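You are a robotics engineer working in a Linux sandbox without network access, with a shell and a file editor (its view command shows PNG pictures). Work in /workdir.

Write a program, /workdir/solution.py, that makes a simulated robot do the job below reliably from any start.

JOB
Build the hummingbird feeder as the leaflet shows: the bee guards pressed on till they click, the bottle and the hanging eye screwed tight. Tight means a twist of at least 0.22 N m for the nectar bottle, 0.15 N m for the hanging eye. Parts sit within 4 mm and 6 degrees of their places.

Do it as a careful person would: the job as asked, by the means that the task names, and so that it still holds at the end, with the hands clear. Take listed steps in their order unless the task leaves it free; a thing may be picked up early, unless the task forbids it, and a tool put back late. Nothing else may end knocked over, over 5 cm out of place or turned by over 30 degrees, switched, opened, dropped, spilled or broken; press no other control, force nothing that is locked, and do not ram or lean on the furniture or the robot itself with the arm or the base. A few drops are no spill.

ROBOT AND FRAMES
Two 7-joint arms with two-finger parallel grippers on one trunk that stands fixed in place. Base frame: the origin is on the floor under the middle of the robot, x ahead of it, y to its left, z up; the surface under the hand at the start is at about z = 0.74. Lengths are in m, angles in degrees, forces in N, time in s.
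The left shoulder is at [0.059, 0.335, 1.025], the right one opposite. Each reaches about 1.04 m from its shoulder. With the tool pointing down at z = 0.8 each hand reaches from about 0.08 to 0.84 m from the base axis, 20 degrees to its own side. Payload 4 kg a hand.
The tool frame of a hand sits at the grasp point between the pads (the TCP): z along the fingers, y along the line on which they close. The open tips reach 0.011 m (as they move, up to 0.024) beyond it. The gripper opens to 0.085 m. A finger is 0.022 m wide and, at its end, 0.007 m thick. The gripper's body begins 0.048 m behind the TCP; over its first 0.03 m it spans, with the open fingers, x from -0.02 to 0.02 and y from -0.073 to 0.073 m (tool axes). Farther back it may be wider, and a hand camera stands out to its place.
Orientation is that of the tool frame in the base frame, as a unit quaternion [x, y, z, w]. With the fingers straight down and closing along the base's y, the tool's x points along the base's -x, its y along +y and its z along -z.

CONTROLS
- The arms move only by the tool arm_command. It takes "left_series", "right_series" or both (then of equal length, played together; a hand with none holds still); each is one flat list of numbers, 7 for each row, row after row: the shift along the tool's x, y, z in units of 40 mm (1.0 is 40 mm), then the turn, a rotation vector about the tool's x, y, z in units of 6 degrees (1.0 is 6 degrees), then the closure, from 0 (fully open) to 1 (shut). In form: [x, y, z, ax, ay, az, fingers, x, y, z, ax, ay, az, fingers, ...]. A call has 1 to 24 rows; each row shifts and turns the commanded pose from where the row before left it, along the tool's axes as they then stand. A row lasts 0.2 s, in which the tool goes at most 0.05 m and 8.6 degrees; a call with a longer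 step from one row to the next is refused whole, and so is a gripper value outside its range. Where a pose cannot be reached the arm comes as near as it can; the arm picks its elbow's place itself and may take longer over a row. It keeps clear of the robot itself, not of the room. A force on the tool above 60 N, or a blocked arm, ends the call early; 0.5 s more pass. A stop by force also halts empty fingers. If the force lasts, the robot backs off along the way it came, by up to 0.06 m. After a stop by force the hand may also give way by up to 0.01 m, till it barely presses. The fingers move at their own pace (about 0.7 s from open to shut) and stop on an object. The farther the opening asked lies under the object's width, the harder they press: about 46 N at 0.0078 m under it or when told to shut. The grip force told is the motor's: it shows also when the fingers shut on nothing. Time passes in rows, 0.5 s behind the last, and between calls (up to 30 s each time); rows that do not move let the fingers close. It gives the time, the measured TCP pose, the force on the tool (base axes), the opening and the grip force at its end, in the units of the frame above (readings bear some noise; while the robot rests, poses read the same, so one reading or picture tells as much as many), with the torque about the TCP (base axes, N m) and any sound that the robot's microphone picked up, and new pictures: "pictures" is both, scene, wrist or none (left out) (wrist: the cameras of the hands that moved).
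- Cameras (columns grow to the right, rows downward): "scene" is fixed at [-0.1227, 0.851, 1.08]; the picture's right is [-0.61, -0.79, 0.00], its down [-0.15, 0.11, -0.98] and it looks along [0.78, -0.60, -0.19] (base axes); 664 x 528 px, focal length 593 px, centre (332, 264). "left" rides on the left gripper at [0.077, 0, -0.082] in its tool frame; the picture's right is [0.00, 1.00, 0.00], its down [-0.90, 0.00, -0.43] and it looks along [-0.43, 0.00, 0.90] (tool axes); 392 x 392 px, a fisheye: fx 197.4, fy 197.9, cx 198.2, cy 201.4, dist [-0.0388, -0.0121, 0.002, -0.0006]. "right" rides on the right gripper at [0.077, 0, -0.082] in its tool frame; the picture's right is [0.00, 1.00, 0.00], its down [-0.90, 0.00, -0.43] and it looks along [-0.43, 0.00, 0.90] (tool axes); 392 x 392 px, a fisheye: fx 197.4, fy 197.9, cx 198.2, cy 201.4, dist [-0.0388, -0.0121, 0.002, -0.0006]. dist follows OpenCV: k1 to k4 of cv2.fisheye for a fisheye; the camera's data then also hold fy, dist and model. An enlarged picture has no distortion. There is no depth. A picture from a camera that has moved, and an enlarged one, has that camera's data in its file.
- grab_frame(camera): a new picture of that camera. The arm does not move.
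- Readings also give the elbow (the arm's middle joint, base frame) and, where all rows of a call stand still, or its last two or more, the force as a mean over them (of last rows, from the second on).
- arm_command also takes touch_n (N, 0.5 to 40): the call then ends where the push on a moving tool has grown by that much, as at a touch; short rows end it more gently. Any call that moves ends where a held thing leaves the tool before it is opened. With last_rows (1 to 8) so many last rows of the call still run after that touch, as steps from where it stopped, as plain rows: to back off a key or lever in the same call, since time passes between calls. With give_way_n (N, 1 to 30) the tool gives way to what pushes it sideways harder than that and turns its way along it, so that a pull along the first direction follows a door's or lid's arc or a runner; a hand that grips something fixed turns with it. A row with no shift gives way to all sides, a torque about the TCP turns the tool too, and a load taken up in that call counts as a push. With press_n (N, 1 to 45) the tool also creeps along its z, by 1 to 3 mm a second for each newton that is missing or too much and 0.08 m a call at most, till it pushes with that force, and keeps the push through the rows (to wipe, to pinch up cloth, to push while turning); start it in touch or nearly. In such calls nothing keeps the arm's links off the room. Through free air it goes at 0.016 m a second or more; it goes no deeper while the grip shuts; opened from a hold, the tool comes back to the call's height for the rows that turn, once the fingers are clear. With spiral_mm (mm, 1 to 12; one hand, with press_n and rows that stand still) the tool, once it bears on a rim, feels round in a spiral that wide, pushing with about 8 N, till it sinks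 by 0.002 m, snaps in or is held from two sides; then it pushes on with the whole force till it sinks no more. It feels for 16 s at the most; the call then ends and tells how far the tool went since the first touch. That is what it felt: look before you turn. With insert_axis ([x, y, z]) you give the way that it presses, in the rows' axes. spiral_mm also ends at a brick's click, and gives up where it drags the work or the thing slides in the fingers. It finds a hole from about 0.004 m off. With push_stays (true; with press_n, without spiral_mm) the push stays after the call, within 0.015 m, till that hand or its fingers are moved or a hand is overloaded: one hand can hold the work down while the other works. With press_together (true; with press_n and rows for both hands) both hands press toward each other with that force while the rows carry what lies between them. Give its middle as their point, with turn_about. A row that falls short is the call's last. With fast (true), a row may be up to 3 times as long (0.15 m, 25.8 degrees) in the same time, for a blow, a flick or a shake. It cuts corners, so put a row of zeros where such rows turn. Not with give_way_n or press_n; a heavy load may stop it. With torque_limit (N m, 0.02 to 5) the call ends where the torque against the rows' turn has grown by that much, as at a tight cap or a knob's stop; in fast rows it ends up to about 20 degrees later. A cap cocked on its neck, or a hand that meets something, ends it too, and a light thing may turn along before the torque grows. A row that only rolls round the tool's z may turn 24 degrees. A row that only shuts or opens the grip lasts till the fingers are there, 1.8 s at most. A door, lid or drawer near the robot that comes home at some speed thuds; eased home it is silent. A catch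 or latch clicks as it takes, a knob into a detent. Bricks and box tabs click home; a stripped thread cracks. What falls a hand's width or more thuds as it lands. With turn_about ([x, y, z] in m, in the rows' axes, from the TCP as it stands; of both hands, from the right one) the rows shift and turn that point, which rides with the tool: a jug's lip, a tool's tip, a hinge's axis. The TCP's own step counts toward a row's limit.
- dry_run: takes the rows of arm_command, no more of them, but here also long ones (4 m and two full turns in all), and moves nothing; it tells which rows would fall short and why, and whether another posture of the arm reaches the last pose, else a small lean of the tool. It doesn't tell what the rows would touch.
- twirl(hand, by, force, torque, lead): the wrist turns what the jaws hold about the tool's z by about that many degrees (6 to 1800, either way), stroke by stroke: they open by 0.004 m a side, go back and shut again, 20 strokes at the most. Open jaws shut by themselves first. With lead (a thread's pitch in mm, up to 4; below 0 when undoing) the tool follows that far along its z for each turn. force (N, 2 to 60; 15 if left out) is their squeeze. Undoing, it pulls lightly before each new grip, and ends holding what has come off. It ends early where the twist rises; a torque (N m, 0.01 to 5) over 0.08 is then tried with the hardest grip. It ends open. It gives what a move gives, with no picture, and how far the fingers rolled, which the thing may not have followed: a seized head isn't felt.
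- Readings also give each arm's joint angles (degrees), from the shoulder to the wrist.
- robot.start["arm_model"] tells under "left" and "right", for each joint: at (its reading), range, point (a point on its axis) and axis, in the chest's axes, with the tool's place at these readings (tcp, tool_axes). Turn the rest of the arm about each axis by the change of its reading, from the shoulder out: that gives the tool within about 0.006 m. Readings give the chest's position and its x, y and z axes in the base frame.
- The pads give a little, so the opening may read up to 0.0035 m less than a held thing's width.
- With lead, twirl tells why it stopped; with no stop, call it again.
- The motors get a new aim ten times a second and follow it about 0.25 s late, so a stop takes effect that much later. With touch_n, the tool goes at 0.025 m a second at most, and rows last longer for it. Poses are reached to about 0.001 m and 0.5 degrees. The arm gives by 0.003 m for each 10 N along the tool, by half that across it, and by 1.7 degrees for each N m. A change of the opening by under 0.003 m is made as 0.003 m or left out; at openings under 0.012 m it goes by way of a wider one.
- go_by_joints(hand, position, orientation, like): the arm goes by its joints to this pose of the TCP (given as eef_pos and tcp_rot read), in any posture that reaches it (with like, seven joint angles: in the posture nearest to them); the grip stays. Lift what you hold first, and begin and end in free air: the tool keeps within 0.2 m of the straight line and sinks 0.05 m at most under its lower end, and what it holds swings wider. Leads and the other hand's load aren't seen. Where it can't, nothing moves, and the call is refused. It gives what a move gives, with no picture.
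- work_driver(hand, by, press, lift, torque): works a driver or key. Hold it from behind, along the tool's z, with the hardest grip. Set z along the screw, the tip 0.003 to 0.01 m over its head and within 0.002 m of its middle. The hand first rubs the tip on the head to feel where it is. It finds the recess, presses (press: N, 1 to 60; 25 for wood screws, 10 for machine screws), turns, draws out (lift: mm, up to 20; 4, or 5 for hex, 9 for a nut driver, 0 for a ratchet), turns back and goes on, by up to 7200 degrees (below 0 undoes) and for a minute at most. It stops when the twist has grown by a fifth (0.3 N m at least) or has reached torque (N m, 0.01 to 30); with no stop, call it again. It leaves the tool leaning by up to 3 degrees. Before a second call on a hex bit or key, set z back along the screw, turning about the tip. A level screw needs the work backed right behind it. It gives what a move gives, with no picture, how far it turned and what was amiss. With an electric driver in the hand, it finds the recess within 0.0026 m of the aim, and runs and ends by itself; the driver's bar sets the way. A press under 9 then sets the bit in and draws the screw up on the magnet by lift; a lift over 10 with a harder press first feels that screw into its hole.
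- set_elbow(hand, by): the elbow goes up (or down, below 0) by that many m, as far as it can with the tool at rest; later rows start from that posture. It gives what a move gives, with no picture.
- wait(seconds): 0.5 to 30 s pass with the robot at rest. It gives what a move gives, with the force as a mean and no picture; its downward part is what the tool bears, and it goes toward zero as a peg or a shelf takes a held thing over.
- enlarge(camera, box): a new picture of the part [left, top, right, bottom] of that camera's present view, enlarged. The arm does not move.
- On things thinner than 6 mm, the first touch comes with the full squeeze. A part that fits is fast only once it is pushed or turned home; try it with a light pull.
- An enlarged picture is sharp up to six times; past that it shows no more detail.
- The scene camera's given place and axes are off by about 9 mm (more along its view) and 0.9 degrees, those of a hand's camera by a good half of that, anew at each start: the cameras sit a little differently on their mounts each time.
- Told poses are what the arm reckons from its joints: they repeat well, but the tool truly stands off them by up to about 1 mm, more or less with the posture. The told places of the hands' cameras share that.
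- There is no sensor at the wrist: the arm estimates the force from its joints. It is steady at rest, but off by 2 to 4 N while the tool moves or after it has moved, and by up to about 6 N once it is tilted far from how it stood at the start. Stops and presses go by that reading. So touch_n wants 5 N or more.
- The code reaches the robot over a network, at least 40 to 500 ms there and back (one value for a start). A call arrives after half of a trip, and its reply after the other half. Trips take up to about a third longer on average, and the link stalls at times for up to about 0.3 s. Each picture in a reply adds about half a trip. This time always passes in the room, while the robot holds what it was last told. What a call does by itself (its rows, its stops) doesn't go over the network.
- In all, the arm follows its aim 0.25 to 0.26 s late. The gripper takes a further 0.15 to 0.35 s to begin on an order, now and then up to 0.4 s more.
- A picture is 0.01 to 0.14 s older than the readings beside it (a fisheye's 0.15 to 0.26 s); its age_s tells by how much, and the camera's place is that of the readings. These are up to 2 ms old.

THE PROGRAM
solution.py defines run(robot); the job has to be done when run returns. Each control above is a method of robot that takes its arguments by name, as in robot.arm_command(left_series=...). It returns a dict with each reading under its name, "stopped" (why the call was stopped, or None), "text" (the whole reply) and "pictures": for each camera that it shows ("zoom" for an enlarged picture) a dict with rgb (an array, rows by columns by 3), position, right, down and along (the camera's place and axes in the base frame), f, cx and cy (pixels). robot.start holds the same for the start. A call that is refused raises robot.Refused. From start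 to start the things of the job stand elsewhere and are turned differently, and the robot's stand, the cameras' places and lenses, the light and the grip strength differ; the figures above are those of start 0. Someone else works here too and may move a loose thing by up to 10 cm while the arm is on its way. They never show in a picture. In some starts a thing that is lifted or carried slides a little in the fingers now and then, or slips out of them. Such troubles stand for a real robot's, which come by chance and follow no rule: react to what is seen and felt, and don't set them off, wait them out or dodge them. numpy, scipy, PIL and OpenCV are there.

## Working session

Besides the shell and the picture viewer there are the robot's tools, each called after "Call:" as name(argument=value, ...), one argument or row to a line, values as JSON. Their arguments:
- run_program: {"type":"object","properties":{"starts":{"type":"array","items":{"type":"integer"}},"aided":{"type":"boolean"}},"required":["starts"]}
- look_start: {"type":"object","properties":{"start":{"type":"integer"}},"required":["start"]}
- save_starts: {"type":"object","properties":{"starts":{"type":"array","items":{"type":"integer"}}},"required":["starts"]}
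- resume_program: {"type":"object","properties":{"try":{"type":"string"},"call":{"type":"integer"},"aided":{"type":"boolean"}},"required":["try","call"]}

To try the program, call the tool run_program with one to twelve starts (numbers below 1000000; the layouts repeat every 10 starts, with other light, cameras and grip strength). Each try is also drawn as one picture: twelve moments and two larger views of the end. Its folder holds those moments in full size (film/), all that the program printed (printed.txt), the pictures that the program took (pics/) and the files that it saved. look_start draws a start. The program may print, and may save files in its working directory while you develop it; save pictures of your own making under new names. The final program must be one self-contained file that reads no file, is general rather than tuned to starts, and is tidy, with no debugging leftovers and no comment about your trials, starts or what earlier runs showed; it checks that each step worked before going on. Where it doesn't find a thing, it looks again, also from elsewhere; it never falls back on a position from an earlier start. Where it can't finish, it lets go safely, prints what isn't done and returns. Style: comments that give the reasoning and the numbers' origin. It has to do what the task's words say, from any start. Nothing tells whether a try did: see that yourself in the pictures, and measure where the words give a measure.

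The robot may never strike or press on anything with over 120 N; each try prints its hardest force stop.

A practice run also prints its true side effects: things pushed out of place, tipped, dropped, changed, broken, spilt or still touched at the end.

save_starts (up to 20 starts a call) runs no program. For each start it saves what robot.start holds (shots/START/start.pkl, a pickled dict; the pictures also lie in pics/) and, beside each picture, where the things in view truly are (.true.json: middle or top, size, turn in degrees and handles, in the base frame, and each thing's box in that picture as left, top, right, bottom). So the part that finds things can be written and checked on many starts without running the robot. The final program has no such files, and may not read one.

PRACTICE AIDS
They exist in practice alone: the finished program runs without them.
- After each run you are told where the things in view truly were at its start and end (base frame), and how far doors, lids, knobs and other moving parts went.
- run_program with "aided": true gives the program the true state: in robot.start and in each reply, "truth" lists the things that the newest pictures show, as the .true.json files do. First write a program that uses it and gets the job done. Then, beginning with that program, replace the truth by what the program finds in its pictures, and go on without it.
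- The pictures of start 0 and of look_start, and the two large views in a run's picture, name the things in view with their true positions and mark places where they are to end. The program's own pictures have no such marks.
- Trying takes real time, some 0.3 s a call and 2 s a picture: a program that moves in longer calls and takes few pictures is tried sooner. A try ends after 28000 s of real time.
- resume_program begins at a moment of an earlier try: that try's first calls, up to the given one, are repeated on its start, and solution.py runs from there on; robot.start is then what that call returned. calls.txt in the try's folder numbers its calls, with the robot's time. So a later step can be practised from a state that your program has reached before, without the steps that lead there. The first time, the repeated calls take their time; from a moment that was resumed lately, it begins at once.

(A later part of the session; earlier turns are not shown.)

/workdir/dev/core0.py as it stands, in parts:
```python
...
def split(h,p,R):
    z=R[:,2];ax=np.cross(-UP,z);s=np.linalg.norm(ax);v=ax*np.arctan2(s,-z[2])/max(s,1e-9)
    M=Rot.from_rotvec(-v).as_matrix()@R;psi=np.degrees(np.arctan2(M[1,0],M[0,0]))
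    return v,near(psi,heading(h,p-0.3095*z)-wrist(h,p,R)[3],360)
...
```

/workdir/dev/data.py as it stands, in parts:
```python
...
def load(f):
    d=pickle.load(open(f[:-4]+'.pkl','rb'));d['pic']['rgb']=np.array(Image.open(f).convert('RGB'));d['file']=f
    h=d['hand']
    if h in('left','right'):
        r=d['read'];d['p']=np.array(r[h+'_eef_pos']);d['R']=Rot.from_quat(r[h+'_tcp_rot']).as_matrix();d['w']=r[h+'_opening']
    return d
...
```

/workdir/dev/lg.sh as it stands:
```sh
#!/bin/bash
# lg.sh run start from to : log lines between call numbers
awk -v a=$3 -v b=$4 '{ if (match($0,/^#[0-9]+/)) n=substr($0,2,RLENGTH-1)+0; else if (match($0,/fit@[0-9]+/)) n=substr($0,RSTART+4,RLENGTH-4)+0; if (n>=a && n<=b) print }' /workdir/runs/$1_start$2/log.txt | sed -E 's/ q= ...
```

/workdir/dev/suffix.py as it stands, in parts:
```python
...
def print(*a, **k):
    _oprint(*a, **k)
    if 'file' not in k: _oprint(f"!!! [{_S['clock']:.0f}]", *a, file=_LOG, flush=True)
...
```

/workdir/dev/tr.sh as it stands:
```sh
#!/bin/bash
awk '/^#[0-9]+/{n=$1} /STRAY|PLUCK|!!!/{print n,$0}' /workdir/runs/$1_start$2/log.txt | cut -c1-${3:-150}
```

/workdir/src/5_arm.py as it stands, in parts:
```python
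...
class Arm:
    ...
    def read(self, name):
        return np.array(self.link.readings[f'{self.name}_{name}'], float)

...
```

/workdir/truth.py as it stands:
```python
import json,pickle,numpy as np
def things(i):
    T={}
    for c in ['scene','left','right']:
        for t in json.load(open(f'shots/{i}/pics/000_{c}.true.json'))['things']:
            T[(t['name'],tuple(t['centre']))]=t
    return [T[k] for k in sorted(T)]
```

```bash
cd /workdir; dev/lg.sh 023 92 588 632 190
```

```text
#588 [806] let_go>relax r n=1 p=682.5,205.5,805.1 yaw=71 tilt=69.9 F=-2.0,2.0,-1.4 Tz=-0.36 w=15.2 gf=40  
#589 [807] let_go>grip r n=1 p=682.5,205.5,805.2 yaw=71 tilt=69.9 F=-1.6,2.1,-1.5 Tz=-0.35 w=28.5 gf=0  
#590 [809] let_go>glide r n=2 p=669.8,170.4,818.7 yaw=71 tilt=69.9 F=0.3,0.9,-0.3 Tz=-0.19 w=28.5 gf=0  
   fit@591 locate RING s=0.95 n=528 c=709.1,260.6,754.5 lean=0 yaw=-47.0 moved=6.8,-2.7,0.0 TRUE d=-0.9,-0.4,-0.5 z=0.755 tilt=0 dyaw=0
   fit@592 check CAP s=0.58 n=162 c=710.6,259.6,891.0 lean=0 yaw=72.5 moved=0.9,0.2,0.0 TRUE d=-0.4,0.6,43.0 z=0.848 tilt=0 dyaw=-27
=== fit_moat after call 592 at 809 s
   plan l ant moat at 729,-224,750 style=(36, 0, 1) side=-45 cost=1.13 -> seat 710,259,891
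#594 [815] take>travel>park>_go>go>glide r n=22 p=400.9,-560.1,1002.4 yaw=-20 tilt=0.1 F=0.0,0.3,-0.2 Tz=-0.06 w=28.5 gf=0  
#596 [820] take>travel>_go>go>glide l n=18 p=726.7,-219.6,828.2 yaw=-45 tilt=36.1 F=1.9,-0.8,1.0 Tz=-0.10 w=71.5 gf=0  
   fit@598 identify MOAT s=0.92 n=437 c=729.7,-223.8,750.0 lean=0 yaw=0.0 moved=1.2,0.4,0.0 TRUE d=-0.3,0.2,0.0 z=0.75 tilt=0 dyaw=-33
   plan l ant moat at 730,-224,750 style=(36, 0, 1) side=-45 cost=0.73 -> seat 710,259,891
#599 [824] take>pick_up>close>feel l n=13 p=725.2,-219.9,767.8 yaw=-45 tilt=36.2 F=2.3,-0.3,1.5 Tz=0.08 w=71.5 gf=0  
#600 [826] take>pick_up>close>grip l n=1 p=725.2,-219.8,768.1 yaw=-45 tilt=36.3 F=2.3,-0.8,2.0 Tz=0.02 w=52.7 gf=18  
#602 [828] line_up>travel>_go>go>glide l n=18 p=717.5,-140.0,853.8 yaw=-46 tilt=36.1 F=1.5,-1.0,0.7 Tz=-0.15 w=49.3 gf=0  ['stopped in row 5 (left hand): the held thing left the tool; the co
!!! [828] ant moat: stopped in row 5 (left hand): the held thing left the tool; the commanded pose is now the measured one
#603 [829] recover>free>let_go>relax l n=1 p=717.6,-139.9,853.5 yaw=-46 tilt=36.0 F=1.4,-0.9,0.7 Tz=-0.15 w=49.3 gf=0  
#604 [830] recover>free>let_go>grip l n=1 p=717.5,-140.0,853.5 yaw=-46 tilt=36.0 F=1.4,-0.8,0.6 Tz=-0.16 w=70.5 gf=0  
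#605 [832] recover>free>let_go>glide l n=2 p=717.7,-140.7,894.9 yaw=-46 tilt=36.1 F=2.8,-0.1,1.5 Tz=-0.25 w=70.5 gf=0  
#607 [834] recover>overlook>travel>_go>go>glide l n=8 p=693.7,-46.0,908.6 yaw=-76 tilt=44.7 F=3.0,-1.2,2.5 Tz=-0.45 w=70.5 gf=0  
#608 [836] recover>overlook>grip l n=1 p=693.4,-46.5,908.4 yaw=-76 tilt=45.0 F=3.4,-2.0,2.0 Tz=-0.31 w=85.3 gf=0  
   PARTS 16 eye(636,-258/105) moa(738,-227)
=== fit_moat after call 610 at 836 s
   plan l ant moat at 738,-227,750 style=(36, 0, 1) side=-45 cost=1.39 -> seat 710,259,891
#612 [840] take>travel>_go>go>glide l n=8 p=733.6,-223.1,829.2 yaw=-45 tilt=36.0 F=1.6,-0.4,2.5 Tz=-0.09 w=70.5 gf=0  
   fit@614 identify MOAT s=0.94 n=437 c=738.6,-226.9,750.0 lean=0 yaw=0.0 moved=0.3,0.3,0.0 TRUE d=-0.4,0.1,0.0 z=0.75 tilt=0 dyaw=31
   plan l ant moat at 739,-227,750 style=(36, 0, 1) side=-45 cost=0.86 -> seat 710,259,891
#615 [844] take>pick_up>close>feel l n=13 p=734.2,-222.4,767.4 yaw=-45 tilt=35.9 F=1.0,0.2,1.3 Tz=0.06 w=70.5 gf=0  
#616 [846] take>pick_up>close>grip l n=1 p=734.5,-222.6,768.8 yaw=-45 tilt=36.3 F=1.3,0.4,2.6 Tz=-0.18 w=53.2 gf=18  
#618 [850] line_up>travel>_go>go>glide l n=18 p=679.1,293.6,959.3 yaw=-48 tilt=36.5 F=1.6,-1.1,1.4 Tz=0.08 w=53.2 gf=18  
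   fit@619 locate RING s=0.97 n=393 c=709.3,260.2,754.5 lean=0 yaw=-47.0 moved=0.2,-0.4,0.0 TRUE d=-0.7,-0.8,-0.5 z=0.755 tilt=0 dyaw=0
   fit@620 line_up MOAT s=0.71 n=476 c=683.3,289.2,940.5 lean=0 yaw=-2.4 moved=-0.1,-0.2,0.0 TRUE d=-0.7,0.2,0.5 z=0.94 tilt=1 dyaw=32
   fit@621 line_up STUD s=1.00 n=42 c=709.8,259.6,916.0 lean=0 yaw=-47.4 moved=-0.0,0.7,0.0 TRUE d=-1.2,0.6,68.0 z=0.848 tilt=0 dyaw=-3
#622 [853] insert>glide l n=4 p=705.2,263.6,954.5 yaw=-48 tilt=36.3 F=1.8,-0.9,1.2 Tz=-0.06 w=53.2 gf=18  
#623 [854] insert>glide l n=2 p=705.7,264.6,952.5 yaw=-47 tilt=36.4 F=1.8,-1.0,1.4 Tz=-0.02 w=53.2 gf=18  
#624 [855] insert>glide l n=2 p=706.7,264.0,951.5 yaw=-47 tilt=36.4 F=1.7,-0.6,1.4 Tz=-0.04 w=53.2 gf=18  
#625 [858] insert>feel l n=10 p=706.6,263.7,919.1 yaw=-47 tilt=36.4 F=2.0,0.5,1.9 Tz=-0.17 w=52.5 gf=19 TOUCH 
#626 [859] let_go>relax l n=1 p=706.6,263.8,919.5 yaw=-47 tilt=36.4 F=1.9,0.5,1.9 Tz=-0.18 w=52.5 gf=19  
#627 [861] let_go>grip l n=1 p=706.6,263.8,919.6 yaw=-47 tilt=36.4 F=1.9,0.4,1.9 Tz=-0.16 w=69.5 gf=0  
#628 [862] let_go>glide l n=2 p=706.4,263.6,960.5 yaw=-47 tilt=36.4 F=2.6,-0.7,0.9 Tz=-0.21 w=69.5 gf=0  
   fit@629 locate RING s=0.28 n=595 c=708.7,252.6,754.5 lean=0 yaw=-46.1 moved=-0.6,-7.6,0.0 TRUE d=6.7,-3.4,-16.5 z=0.771 tilt=16 dyaw=4
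#631 [866] check>track>_go>go>glide l n=15 p=682.7,241.0,959.0 yaw=33 tilt=24.8 F=1.1,-0.5,2.7 Tz=-0.02 w=69.5 gf=0  
   fit@632 locate RING s=0.41 n=254 c=708.7,257.2,754.5 lean=0 yaw=-49.5 moved=-0.5,-3.0,0.0 TRUE d=6.7,1.2,-16.5 z=0.771 tilt=16 dyaw=1
```

View /workdir/runs/023_start92/film.png

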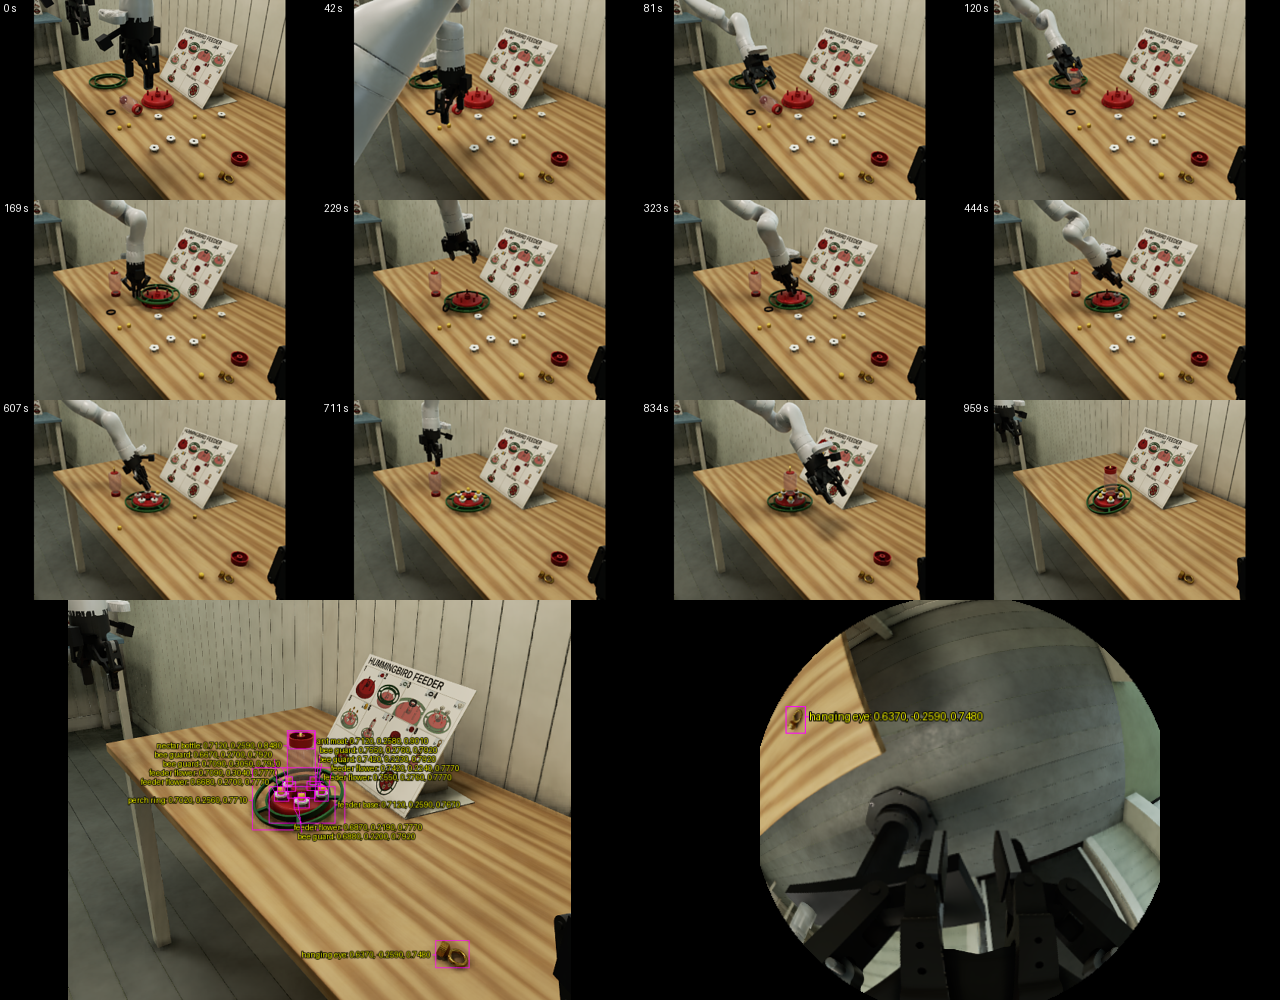

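```bash
cd /workdir; ls runs/023_start92 runs/023_start92/pics | head -20; ls runs/023_start92/pics | wc -l; cat dev/rf.py | head -60
```

```text
runs/023_start92:
calls.txt
film.png
fits.pkl
log.txt
printed.txt
solution.py
state_0051_fit_ring.pkl
state_0069_fit_ring.pkl
state_0100_fit_ring.pkl
state_0122_fit_gasket.pkl
state_0246_fit_gasket.pkl
state_0301_fit_flower.pkl
state_0322_fit_flower.pkl
state_0342_fit_flower.pkl
state_0362_fit_flower.pkl
state_0384_fit_flower.pkl
state_0404_fit_guard.pkl
state_0428_fit_guard.pkl
state_0451_fit_guard.pkl
0
"""Replay tools for the fits of real runs."""
import sys,glob,json,pickle,os,time
from PIL import Image
exec(''.join(open(f).read() for f in sorted(glob.glob('/workdir/src/[1234]_*.py'))))
def records(run,start):
    out=[]
    with open(f'/workdir/runs/{run}_start{start}/fits.pkl','rb') as f:
        while True:
            try: r=pickle.load(f)
            except Exception: break
            r['dir']=f'/workdir/runs/{run}_start{start}';r['start']=start;out.append(r)
    return out
@lru_cache
def index(d):
    calls=[int(l.split()[0]) for l in open(d+'/calls.txt') if l.split()[-1] in ('enlarge','grab_frame')]
    files=sorted((x for x in glob.glob(d+'/pics/*.png') if '/000_' not in x),key=lambda x:int(os.path.basename(x).split('_')[0]))
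    if len(calls)>len(files):
        files=files[1:]; calls=calls[-len(files):]; calls=[c-calls[0]+2 for c in calls]
    return dict(zip(calls,files))
def picture(d,n):
    f=index(d)[n]
    j=json.load(open(f[:-4]+'.json'));j['rgb']=np.array(Image.open(f).convert('RGB'))
    for k in ('position','right','down','along'): j[k]=np.array(j[k])
    return j
def view_of(r,hidden=True):
    v=View(picture(r['dir'],r['n']),Pose(*r['tool']),r['opening'],np.zeros(6),r.get('gains',1))
    v.eye,v.axes=r['eye'],r['axes']
    if hidden and r['hidden'] is not None:
        v.hidden=np.unpackbits(r['hidden'])[:v.size[0]*v.size[1]].reshape(v.size[::-1]).astype(np.uint8)
    return v
def draw(v,items,k=1.5,text=''):
    im=cv2.resize(v.picture['rgb'],None,fx=k,fy=k,interpolation=cv2.INTER_CUBIC)
    hid=cv2.resize(v.hidden,im.shape[1::-1],interpolation=cv2.INTER_NEAREST)
    cs,_=cv2.findContours(hid,cv2.RETR_LIST,cv2.CHAIN_APPROX_NONE);cv2.drawContours(im,cs,-1,(255,0,255),1)
    for shape,pose in items:
        for c in outline(v,shape,pose,4.0):
            off,w=find_edges(v,c,2.0)
            for u,o,ww in zip(c.pixels,off,w):
                col=(0,255,255) if abs(o)<1.5 and ww>0.5 else (0,0,255) if ww<0.5 else (255,128,0)
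                cv2.circle(im,tuple(int(x) for x in (u+0.5)*k*16-8),14,col,-1,cv2.LINE_AA,4)
    cv2.putText(im,text,(4,18),0,0.5,(255,255,255),1)
    return im
def sheet(ims,cols,out='/tmp/m1.png',w=None):
    w=w or max(i.shape[1] for i in ims)
    ims=[cv2.resize(i,(w,w),interpolation=cv2.INTER_AREA) for i in ims]
    while len(ims)%cols: ims.append(np.zeros_like(ims[0]))
    Image.fromarray(np.vstack([np.hstack(ims[i:i+cols]) for i in range(0,len(ims),cols)])).save(out)
TRUE={'BASE':'feeder base','POSTS':'feeder base','NECK':'feeder base','STUD':'nectar bottle','RING':'perch ring','GASKET':'gasket','FLOWER':'feeder flower','GUARD':'bee guard','CAP':'nectar bottle','BOTTLE':'nectar bottle','MOAT':'ant moat','EYE':'hanging eye','CROWN':'hanging eye'}
def true_of(r,point=None,name=None):
    T=[t for t in r['truth'] or [] if t['name']==(name or TRUE.get(r['shape']))]
    p=Pose(*r['pose']).p if point is None else point
    return min(T,key=lambda t:apart(np.array(t['centre']),p)) if T else None
if __name__=='__main__':
    # rf.py run cols w start:n[:SHAPE] ...
    ims=[];cache={}
    for a in sys.argv[4:]:
        s,n,*sh=a.split(':')
        if s not in cache: cache[s]=records(sys.argv[1],s)
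        R=[r for r in cache[s] if r['n']==int(n) and (not sh or r['shape']==sh[0])]
        if not R:ls: cannot access 'runs/023_start92/pics': No such file or directory
ls: cannot access 'runs/023_start92/pics': No such file or directory
```

```bash
cd /workdir; cat > dev/slips.py <<'E'
import glob,re,sys,pickle,numpy as np
names={'perch ring':'perch ring','gasket':'gasket','flower':'feeder flower','bee guard':'bee guard','nectar bottle':'nectar bottle','ant moat':'ant moat','hanging eye':'hanging eye'}
tot=0
for d in sorted(glob.glob('/workdir/runs/0*_start*')):
    try: L=open(d+'/log.txt').read().split('\n')
    except: continue
    if not any('begin>survey' in l for l in L[:5]): continue
    tot+=1
    ev=[];n=0
    for i,l in enumerate(L):
        m=re.match(r'#(\d+) ',l)
        if m: n=int(m.group(1))
        if l.startswith('!!!') and ('left the tool' in l or 'slid in' in l):
            plan=next((x for x in L[i::-1] if x.startswith('   plan')),'')
            nm=next((k for k in names if k in plan),None)
            p=re.search(r'p=([-\d.,]+)',next(x for x in L[i::-1] if x.startswith('#') and ' p=' in x)).group(1)
            ev.append((n,nm,re.search(r'row \d+|slid',l).group(0),np.array([float(x) for x in p.split(',')])/1e3))
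    if not ev: continue
    R=[]
    try:
        with open(d+'/fits.pkl','rb') as f:
            while True: R.append(pickle.load(f))
    except Exception: pass
    end=[l for l in L if l.startswith('!!!')][-1][-40:]
    for n,nm,row,p in ev:
        T=None;B=None
        for r in R:
            if r.get('truth') and r['n']:
                b=[t for t in r['truth'] if t['name']=='feeder base']
                if b: B=b[0]
                if r['n']>n:
                    t=[t for t in r['truth'] if t['name']==names.get(nm)]
                    if t: T=min(t,key=lambda t:np.hypot(*(np.array(t['centre'])-p)[:2]));break
        rr=lambda c:np.hypot(*(np.array(c)-B['centre'])[:2]) if B else -1
        print(d[-11:],nm,row,'hand z %.3f r=%.2f'%(p[2],rr(p)),T and 'land z=%.3f tilt=%d r=%.3f'%(T['centre'][2],T['tilt'],rr(T['centre'])),'|',end[-22:])
print(tot)
E
python3 dev/slips.py
```

```text
012_start50 perch ring row 5 hand z 0.832 r=0.12 land z=0.747 tilt=0 r=0.224 | ] The feeder is built.
012_start50 hanging eye row 4 hand z 0.827 r=0.33 land z=0.748 tilt=105 r=0.341 | ] The feeder is built.
012_start51 perch ring slid hand z 0.830 r=0.10 land z=0.747 tilt=0 r=0.268 |  ant moat, hanging eye
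012_start52 nectar bottle row 5 hand z 0.915 r=0.16 land z=0.812 tilt=0 r=0.203 | ] The feeder is built.
013_start62 nectar bottle row 5 hand z 0.912 r=0.17 land z=0.029 tilt=90 r=0.264 |  ant moat, hanging eye
013_start65 gasket row 3 hand z 0.855 r=0.00 land z=0.784 tilt=14 r=0.000 | ] The feeder is built.
013_start65 hanging eye row 6 hand z 0.892 r=0.14 land z=0.748 tilt=105 r=0.148 | ] The feeder is built.
013_start68 flower row 8 hand z 0.831 r=0.40 land z=0.747 tilt=0 r=0.442 |  ant moat, hanging eye
013_start68 bee guard row 8 hand z 0.830 r=0.33 land z=0.748 tilt=180 r=0.379 |  ant moat, hanging eye
015_start71 nectar bottle row 16 hand z 0.917 r=0.17 land z=0.769 tilt=90 r=0.301 | ] The feeder is built.
015_start71 hanging eye row 5 hand z 0.827 r=0.25 land z=0.748 tilt=105 r=0.244 | ] The feeder is built.
015_start76 gasket row 11 hand z 1.049 r=0.29 None |  ant moat, hanging eye
015_start77 hanging eye row 7 hand z 0.878 r=0.17 land z=0.748 tilt=105 r=0.225 | ] The feeder is built.
015_start79 gasket row 1 hand z 0.770 r=0.28 land z=0.743 tilt=0 r=0.290 |  Not done: hanging eye
018_start86 gasket row 16 hand z 0.836 r=0.06 land z=0.758 tilt=123 r=0.106 |  ant moat, hanging eye
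23_start101 gasket row 3 hand z 0.854 r=0.01 land z=0.786 tilt=30 r=0.002 |  ant moat, hanging eye
23_start101 gasket row 1 hand z 0.801 r=0.01 land z=0.786 tilt=45 r=0.004 |  ant moat, hanging eye
023_start92 nectar bottle row 4 hand z 0.845 r=0.15 land z=0.769 tilt=90 r=0.136 |  ant moat, hanging eye
023_start92 ant moat row 5 hand z 0.854 r=0.40 land z=0.750 tilt=0 r=0.487 |  ant moat, hanging eye
54
```

```bash
cd /workdir; grep -n "===" runs/023_start101/log.txt | head -8; n=$(grep -m1 "=== fit_gasket" runs/023_start101/log.txt | awk '{print $5}'); dev/tr.sh 023 101 150 | head; cat dev/gas.py | head -30
```

```text
70:=== fit_ring after call 51 at 80 s
102:=== fit_ring after call 87 at 136 s
125:=== fit_gasket after call 110 at 172 s
162:=== fit_gasket after call 149 at 223 s
176:=== fit_gasket after call 164 at 244 s
189:=== fit_gasket after call 178 at 262 s
#73 !!! [124] perch ring: CHAOS 3/11 hand 0.176 from base; [0.671, 0.422, 0.747] tilt 0 r=0.191
#143 !!! [219] gasket: stopped in row 3 (left hand): the held thing left the tool; the commanded pose is now the measured one
#158 !!! [239] gasket: stopped in row 1 (left hand): the held thing left the tool; the commanded pose is now the measured one
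#170 !!! [255] gasket: it does not sit right
#180 !!! [270] gasket: the gasket is not where it was seen
#198    STRAY gasket 581.3,268.8,784.0 TRUE ([0.581, 0.269, 0.786], 46)
#198    PLUCK None
#211 !!! [320] gasket: the gasket that fell is still missing
#229    STRAY gasket 711.3,310.4,783.0 TRUE ([0.711, 0.31, 0.786], 46)
#229    PLUCK None
import sys,glob,re; sys.path.insert(0,'/workdir/dev')
import rf, numpy as np
for d in sorted(x for run in sys.argv[1:] for x in glob.glob(f'/workdir/runs/{run}_start*')):
    run,s=d.split('/')[-1].split('_start'); R=[r for r in rf.records(run,s) if r.get('truth') and 'fit_gasket' in r['chain']]
    k=[i for i,r in enumerate(R) if r['shape']=='NECK']
    if not k: continue
    def rel(r,ax):
        T={t['name']:t for t in r['truth']}
        if 'gasket' not in T or 'feeder base' not in T: return '-'
        v=(np.array(T['gasket']['centre'])-np.array(T['feeder base']['centre'])*[1,1,0]-[0,0,0.74])*1e3
        return f"{v@ax[:,0]:.0f},{v@ax[:,1]:.0f},z{v[2]:.0f}/{T['gasket']['tilt']}"
    i=k[0]; tool=rf.Pose(*R[i]['tool']); g=[r for r in R[:i] if r['shape']=='GASKET'][-1]
    hold=(tool.inverse()@rf.Pose(*g['pose'])).p*1e3
    ax=tool.R*[1,np.sign(-hold[1]),1]
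    T={t['name']:t for t in R[i]['truth']}
    eg=(rf.Pose(*g['pose']).p-T['gasket']['centre'])*1e3; en=(rf.Pose(*R[i]['pose']).p-T['feeder base']['centre'])*1e3
    print(s, f"hold {hold[0]:.1f},{abs(hold[1]):.1f} err {(en-eg)@ax[:,0]:.1f},{(en-eg)@ax[:,1]:.1f}", *[rel(r,ax) for r in R[i+1:i+3]], end='  |  ' if int(s)%2==0 else '\n')
```

```bash
cd /workdir; python3 dev/gas.py 012 013 015 018 023 2>&1 | cut -c1-150 | awk 'NR<=60'
```

```text
50 hold -1.8,14.6 err -3.8,0.8 6,0,z33/0 6,0,z33/0  |  51 hold -7.3,16.0 err -3.8,0.9 6,-1,z33/0 5,-1,z33/0
52 hold 0.1,14.1 err 1.4,-0.2 0,0,z33/0 0,0,z33/0  |  53 hold -0.5,14.3 err 1.9,-0.1 -0,-0,z45/14 -1,0,z33/0
54 hold -0.4,14.2 err 0.1,0.6 -0,0,z33/0 -0,0,z33/0  |  55 hold -1.9,14.6 err -3.1,1.1 8,1,z46/18 7,0,z33/0
56 hold -0.3,14.5 err 1.3,-0.4 -0,0,z33/0 -0,0,z33/0  |  57 hold -0.7,14.1 err -0.1,-0.1 -0,0,z33/0 -0,0,z33/0
58 hold -0.1,13.8 err 0.8,0.3 -1,0,z33/0 -1,0,z33/0  |  59 hold 0.0,14.1 err 0.7,0.8 1,-0,z33/0 1,-0,z33/0
61 hold -0.4,14.8 err 0.4,1.0 1,-0,z44/12 -0,-0,z33/0
62 hold 0.4,14.3 err -0.7,0.8 0,-1,z33/0 0,-1,z33/0  |  63 hold 0.4,14.2 err 0.1,0.4 -0,-5,z93/0 -20,-7,z44/39
64 hold -0.0,14.2 err 0.0,1.0 -0,1,z33/0 0,0,z33/0  |  65 hold -0.5,14.1 err 0.6,0.6 -1,-0,z46/17 -1,-0,z44/14
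67 hold -0.4,13.9 err 0.4,-0.7 -0,0,z33/0 -0,1,z33/0
68 hold 0.2,14.4 err -0.4,0.7 -1,-0,z45/15 -1,-0,z33/0  |  69 hold -0.2,14.3 err 1.1,-0.3 1,0,z33/0 1,0,z33/0
70 hold -0.6,13.8 err 0.2,0.6 0,-0,z33/0 0,-0,z33/0  |  71 hold 0.2,13.4 err 0.4,0.1 0,0,z33/0 0,0,z33/0
72 hold 0.2,15.0 err -0.2,0.3 -1,1,z33/0 -0,0,z33/0  |  73 hold -0.2,14.4 err 0.3,0.1 0,0,z33/0 0,0,z33/0
74 hold -0.3,14.4 err 0.1,-0.0 -0,-0,z33/0 -0,-0,z33/0  |  75 hold -0.1,15.0 err 0.3,0.4 -0,-0,z33/0 -0,-0,z33/0
77 hold -0.3,14.3 err 0.7,0.3 1,1,z33/0 0,1,z33/0
78 hold -0.1,14.4 err 0.1,0.3 -1,1,z33/0 -1,1,z33/0  |  79 hold -0.1,13.7 err -0.0,-0.2 1,1,z33/0 1,1,z33/0
80 hold -0.5,14.8 err 0.6,0.1 1,-0,z33/0 1,-0,z33/0  |  82 hold -0.4,15.0 err 0.3,0.1 -1,1,z33/0 -1,1,z33/0  |  83 hold -0.8,13.9 err -0.2,-0.0 -1,1,z
84 hold 0.2,14.3 err -0.5,0.5 2,0,z44/15 1,-1,z33/0  |  85 hold -0.7,13.8 err -0.1,0.7 -1,-0,z33/0 -1,-0,z33/0
87 hold 0.2,14.3 err 0.1,0.2 -0,1,z33/0 -0,1,z33/0
88 hold -0.5,14.7 err -0.3,0.3 -0,1,z33/0 -0,1,z33/0  |  89 hold -0.8,14.2 err 1.6,-0.1 1,-0,z46/17 0,-0,z33/0
90 hold -0.6,14.6 err 0.0,0.6 1,1,z33/0 -0,0,z33/0  |  91 hold 0.3,14.8 err 0.8,0.7 -0,-0,z33/0 -0,-0,z33/0
100 hold -0.4,14.5 err 0.2,-0.1 -1,1,z33/0 -1,1,z33/0  |  101 hold -0.5,14.5 err -0.0,-0.7 0,-1,z46/17 -1,2,z46/30
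92 hold -0.1,13.6 err 0.4,0.9 -0,0,z45/14 -1,1,z33/0  |  93 hold -1.2,14.2 err 1.0,0.9 -1,-1,z33/0 -1,-1,z33/0
94 hold 0.0,14.5 err -0.3,-0.1 1,1,z33/0 1,1,z33/0  |  95 hold -0.1,14.3 err -0.2,0.1 -1,-1,z33/0 -1,-1,z33/0
96 hold 0.1,14.4 err 0.1,-0.7 -0,0,z33/0 -0,0,z33/0  |  97 hold -0.9,14.4 err 0.9,1.3 -0,0,z33/0 -0,0,z33/0
98 hold -0.1,13.8 err 0.4,0.1 -1,1,z33/0 -1,1,z33/0  |  99 hold -0.7,14.4 err 0.2,-0.3 1,1,z33/0 1,1,z33/0
```

```bash
cd /workdir; dev/lg.sh 023 101 126 172 170; echo; dev/lg.sh 023 92 262 300 170 | grep -A22 "line_up NECK"
```

```text
#126 [196] insert>glide l n=4 p=589.4,277.3,821.8 yaw=-24 tilt=0.7 F=0.5,1.2,0.1 Tz=0.12 w=10.1 gf=31  
#127 [197] insert>glide l n=2 p=589.2,278.4,819.8 yaw=-24 tilt=0.6 F=1.5,0.1,-0.1 Tz=0.17 w=10.1 gf=31  
#128 [199] insert>glide l n=2 p=589.5,277.5,819.1 yaw=-24 tilt=0.6 F=0.5,-0.8,-0.1 Tz=0.21 w=10.1 gf=31  
#129 [200] insert>feel l n=2 p=590.3,277.5,814.0 yaw=-24 tilt=0.6 F=1.3,0.3,1.5 Tz=-0.05 w=10.1 gf=31  
#130 [201] let_go>relax l n=1 p=590.7,277.7,814.4 yaw=-24 tilt=0.7 F=0.0,0.2,0.4 Tz=0.00 w=10.1 gf=31  
#131 [203] let_go>grip l n=1 p=590.9,277.8,814.3 yaw=-24 tilt=0.7 F=0.4,0.2,-0.8 Tz=0.00 w=23.1 gf=0  
#132 [204] let_go>glide l n=2 p=590.7,277.7,854.6 yaw=-24 tilt=0.7 F=-0.2,1.1,0.1 Tz=-0.05 w=23.1 gf=0  
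   fit@133 locate RING s=0.87 n=464 c=584.0,262.7,754.5 lean=0 yaw=49.8 moved=-0.2,-0.1,0.0 TRUE d=0.0,-0.3,-0.5 z=0.755 tilt=0 dyaw=-0
#135 [208] touch_down>travel>_go>go>glide l n=6 p=586.9,262.5,823.7 yaw=-8 tilt=-0.1 F=1.4,0.7,-1.2 Tz=0.29 w=33.3 gf=0  
#136 [209] touch_down>grip l n=1 p=586.7,262.5,823.6 yaw=-8 tilt=-0.1 F=1.1,0.7,-0.8 Tz=0.22 w=33.3 gf=0  
#137 [211] touch_down>feel l n=6 p=586.9,262.7,812.4 yaw=-8 tilt=-0.1 F=0.2,0.2,-0.9 Tz=0.06 w=33.3 gf=0 TOUCH 
#138 [212] touch_down>feel l n=4 p=587.4,261.9,808.7 yaw=-8 tilt=-0.1 F=1.2,0.2,-1.8 Tz=0.06 w=33.3 gf=0 TOUCH 
#139 [214] press>push l n=1 p=587.6,262.2,805.9 yaw=-8 tilt=0.4 F=-2.0,-0.4,10.2 Tz=0.25 w=32.9 gf=36  
#140 [215] press>push l n=1 p=588.2,263.0,805.1 yaw=-8 tilt=0.3 F=-1.1,1.4,14.3 Tz=0.09 w=34.3 gf=8  
#141 [216] press>push l n=1 p=588.4,262.8,804.8 yaw=-8 tilt=0.4 F=-3.1,1.5,20.8 Tz=0.12 w=34.3 gf=8  
#142 [217] press>relax l n=1 p=588.5,262.6,805.4 yaw=-8 tilt=0.3 F=0.3,0.3,1.7 Tz=0.05 w=33.9 gf=5  
#143 [219] glide l n=3 p=588.8,263.5,854.4 yaw=-8 tilt=0.5 F=1.0,0.6,-0.3 Tz=0.13 w=32.5 gf=0  ['stopped in row 3 (left hand): the held thing left the tool; the commanded
!!! [219] gasket: stopped in row 3 (left hand): the held thing left the tool; the commanded pose is now the measured one
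#145 [221] recover>overlook>travel>_go>go>glide l n=6 p=556.5,268.2,932.7 yaw=-8 tilt=24.7 F=-0.1,0.1,0.4 Tz=0.21 w=32.5 gf=0  
#146 [223] recover>overlook>grip l n=1 p=556.7,268.1,932.4 yaw=-8 tilt=24.7 F=-0.1,0.1,0.3 Tz=0.22 w=85.1 gf=0  
   fit@147 locate RING s=0.97 n=680 c=583.9,264.9,754.5 lean=0 yaw=48.4 moved=-0.1,2.2,0.0 TRUE d=1.9,-0.1,-0.5 z=0.755 tilt=0 dyaw=-1
   PARTS 16 gua(814,171) flo(702,103) gua(723,-81) gua(716,-143) eye(612,2/105) flo(561,-123) flo(548,-4) bot(846,8/90) gua(761,-87) moa(705,-203) gua(643,-227) flo(711,-
=== fit_gasket after call 149 at 223 s
   fit@150 locate RING s=0.97 n=677 c=583.9,264.9,754.5 lean=0 yaw=48.4 moved=0.0,-0.0,0.0 TRUE d=1.9,-0.1,-0.5 z=0.755 tilt=0 dyaw=-1
#152 [230] touch_down>travel>_go>go>glide l n=6 p=587.5,264.0,824.0 yaw=-8 tilt=0.1 F=1.0,0.2,-0.4 Tz=0.02 w=33.3 gf=0  
#153 [231] touch_down>grip l n=1 p=587.4,264.1,824.3 yaw=-8 tilt=0.2 F=0.8,0.1,-0.4 Tz=0.02 w=33.3 gf=0  
#154 [233] touch_down>feel l n=6 p=586.9,265.2,803.2 yaw=-7 tilt=-0.0 F=1.2,-0.1,-0.3 Tz=-0.02 w=33.3 gf=0 TOUCH 
#155 [235] touch_down>feel l n=2 p=587.7,265.4,802.8 yaw=-7 tilt=-0.0 F=0.7,-0.4,0.1 Tz=0.16 w=33.6 gf=1 TOUCH 
#156 [236] press>push l n=1 p=588.8,266.1,801.2 yaw=-7 tilt=0.3 F=-1.7,3.1,13.5 Tz=0.05 w=33.9 gf=6  
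#157 [238] press>push l n=1 p=589.1,266.3,800.8 yaw=-7 tilt=0.4 F=-2.8,2.0,17.8 Tz=0.08 w=33.9 gf=5  
#158 [239] press>relax l n=1 p=589.3,266.5,800.9 yaw=-7 tilt=0.4 F=1.9,-0.5,-0.9 Tz=-0.03 w=31.8 gf=0  ['stopped in row 1 (left hand): the held thing left the tool; the c
!!! [239] gasket: stopped in row 1 (left hand): the held thing left the tool; the commanded pose is now the measured one
#160 [242] recover>overlook>travel>_go>go>glide l n=8 p=618.9,285.5,932.3 yaw=33 tilt=5.1 F=0.3,0.8,-1.9 Tz=0.04 w=31.8 gf=0  
#161 [244] recover>overlook>grip l n=1 p=618.7,285.5,931.8 yaw=32 tilt=5.1 F=0.4,0.8,-1.9 Tz=0.04 w=85.1 gf=0  
   fit@162 locate RING s=0.79 n=668 c=582.1,265.5,754.5 lean=0 yaw=48.1 moved=-1.9,0.7,0.0 TRUE d=1.1,1.5,-0.5 z=0.755 tilt=0 dyaw=-1
   PARTS 16 gua(814,171) flo(702,103) gua(723,-81) gua(716,-143) eye(612,2/105) flo(561,-123) flo(548,-4) bot(846,8/90) gua(761,-87) moa(705,-203) gua(643,-227) flo(711,-
=== fit_gasket after call 164 at 244 s
   fit@165 locate RING s=0.79 n=668 c=582.1,265.5,754.5 lean=0 yaw=48.1 moved=0.0,-0.0,0.0 TRUE d=1.1,1.5,-0.5 z=0.755 tilt=0 dyaw=-1
#167 [251] touch_down>travel>_go>go>glide l n=8 p=584.5,265.1,823.4 yaw=-8 tilt=-0.3 F=0.4,-0.8,-0.3 Tz=0.11 w=33.3 gf=0  
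#168 [252] touch_down>grip l n=1 p=584.8,265.4,824.2 yaw=-7 tilt=-0.2 F=0.3,-0.7,0.0 Tz=0.10 w=33.3 gf=0  
#169 [254] touch_down>feel l n=6 p=586.6,266.6,798.0 yaw=-7 tilt=0.3 F=1.2,1.3,3.7 Tz=0.12 w=33.3 gf=1  
#170 [255] glide l n=3 p=585.7,265.9,845.6 yaw=-7 tilt=0.3 F=-0.6,0.4,-0.8 Tz=0.10 w=33.3 gf=0  
   fit@171 locate RING s=0.90 n=469 c=581.5,264.1,754.5 lean=0 yaw=48.4 moved=-0.6,-1.4,0.0 TRUE d=0.5,0.1,-0.5 z=0.755 tilt=0 dyaw=-1
   fit@172 check GASKET s=0.12 n=330 c=578.6,265.4,773.0 lean=0 yaw=-26.0 moved=-5.8,1.2,0.0 TRUE d=-2.4,-3.6,-13.0 z=0.786 tilt=46 dyaw=13
!!! [255] gasket: it does not sit right

   fit@286 line_up NECK s=0.89 n=229 c=697.0,263.9,790.0 lean=0 yaw=-12.2 moved=0.2,-1.0,0.0 TRUE d=-1.0,-0.1,23.0 z=0.767 tilt=0 dyaw=1
#287 [402] insert>glide l n=4 p=689.6,275.3,821.1 yaw=33 tilt=-0.2 F=1.0,-2.2,0.5 Tz=0.06 w=11.2 gf=23  
#288 [403] insert>glide l n=2 p=689.5,275.3,819.2 yaw=33 tilt=-0.2 F=1.6,-2.6,0.7 Tz=0.13 w=11.2 gf=24  
#289 [404] insert>glide l n=2 p=690.2,276.4,817.0 yaw=33 tilt=-0.2 F=1.3,-2.3,0.8 Tz=0.16 w=11.2 gf=24  
#290 [405] insert>feel l n=2 p=690.5,276.1,814.1 yaw=33 tilt=-0.1 F=0.4,-1.7,3.9 Tz=0.15 w=11.2 gf=24  
#291 [406] let_go>relax l n=1 p=690.6,276.1,814.2 yaw=33 tilt=-0.2 F=1.4,-2.0,0.7 Tz=0.16 w=11.2 gf=23  
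#292 [407] let_go>grip l n=1 p=690.5,276.1,814.1 yaw=33 tilt=-0.2 F=1.5,-1.8,0.5 Tz=0.16 w=23.2 gf=0  
#293 [408] let_go>glide l n=2 p=690.9,275.5,855.2 yaw=33 tilt=-0.1 F=1.0,-0.2,0.2 Tz=0.03 w=23.2 gf=0  
   fit@294 locate RING s=0.93 n=489 c=695.4,264.6,754.5 lean=0 yaw=-11.7 moved=-0.2,-1.0,0.0 TRUE d=-1.6,-0.4,-0.5 z=0.755 tilt=0 dyaw=0
#296 [412] touch_down>travel>_go>go>glide l n=9 p=696.1,263.9,823.3 yaw=-7 tilt=0.1 F=1.4,-0.5,-0.4 Tz=0.17 w=33.3 gf=0  
#297 [413] touch_down>grip l n=1 p=696.0,263.9,823.3 yaw=-7 tilt=0.1 F=1.3,-0.5,-0.3 Tz=0.18 w=33.3 gf=0  
#298 [415] touch_down>feel l n=6 p=696.9,264.0,799.2 yaw=-6 tilt=0.0 F=1.3,0.5,0.9 Tz=0.08 w=33.3 gf=0 TOUCH 
#299 [416] glide l n=3 p=697.0,263.6,849.3 yaw=-6 tilt=0.0 F=0.6,0.8,0.5 Tz=-0.12 w=33.3 gf=0  
   fit@300 locate RING s=0.98 n=487 c=696.0,265.0,754.5 lean=0 yaw=-11.7 moved=0.6,0.5,0.0 TRUE d=-1.0,0.0,-0.5 z=0.755 tilt=0 dyaw=0
```

```bash
cd /workdir; cat runs/0{15,18,23}_start*/log.txt | grep "locate RING" | grep "tilt=0 " | sed -E 's/.* s=([0-9.]+) n=([0-9]+).*/\1/' | sort -n | awk '{a[NR]=$1} END{print NR; for(i=1;i<=12;i++) printf "%s ", a[i]; print ""; split("0.005 0.01 0.02 0.05 0.1 0.25 0.5",q," "); for(k=1;k<=7;k++) printf "%s:%s ", q[k], a[int(NR*q[k])]; print ""}'; cat runs/0{15,18,23}_start*/log.txt | grep "locate RING" | grep -v "tilt=0 " | grep TRUE | cut -c1-150 | sed -E 's/c=[^ ]+ //' | awk '{print $4,$(NF-1)}' | sort | uniq -c | sort -k3 | awk '{printf "%s %s x%s; ", $3,$2,$1}'; cat dev/ed.py; cat dev/mk.sh; wc -l dev/mock.py
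```

```text
1007
0.55 0.66 0.67 0.68 0.68 0.69 0.69 0.70 0.70 0.72 0.72 0.72 
0.005:0.68 0.01:0.72 0.02:0.76 0.05:0.82 0.1:0.86 0.25:0.93 0.5:0.97 
tilt=16 s=0.24 x1; tilt=16 s=0.28 x1; tilt=16 s=0.32 x1; tilt=16 s=0.38 x1; tilt=16 s=0.39 x1; tilt=16 s=0.42 x1; tilt=16 s=0.50 x1; tilt=16 s=0.51 x1; tilt=16 s=0.23 x2; tilt=16 s=0.27 x2; tilt=16 s=0.31 x2; tilt=16 s=0.34 x2; tilt=16 s=0.36 x2; tilt=16 s=0.37 x2; tilt=16 s=0.49 x2; tilt=16 s=0.29 x3; tilt=16 s=0.41 x3; tilt=16 s=0.35 x8; tilt=7 s=0.23 x1; tilt=7 s=0.48 x1; tilt=7 s=0.50 x1; tilt=7 s=0.66 x1; tilt=7 s=0.67 x1; def sub(f,a,b,n=1):
    import glob
    f=glob.glob(f'/workdir/src/{f}_*.py')[0] if isinstance(f,int) else f
    s=open(f).read();assert s.count(a)>=1,(f,a);assert n==0 or s.count(a)==1,('many',a);open(f,'w').write(s.replace(a,b))
#!/bin/bash
# mk.sh trouble starts...
cd /workdir; export OMP_NUM_THREADS=1 OPENBLAS_NUM_THREADS=1; t=$1; shift
printf '%s\n' "$@" | xargs -P 2 -I{} sh -c "timeout 280 python3 dev/mock.py $t {} > /tmp/mock_{}.txt 2>&1"
for n in "$@"; do cat /tmp/mock_$n.txt | grep -v -E "mounted (flower|perch|gasket|ant)|engaged|left takes (flower|bee|gasket|perch|ant|feeder)|right takes bee guard.*0.792|hand in (gasket|feeder base)$|takes (nectar|hanging).*tilt 0 " | uniq | cut -c1-200; done
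255 dev/mock.py
```

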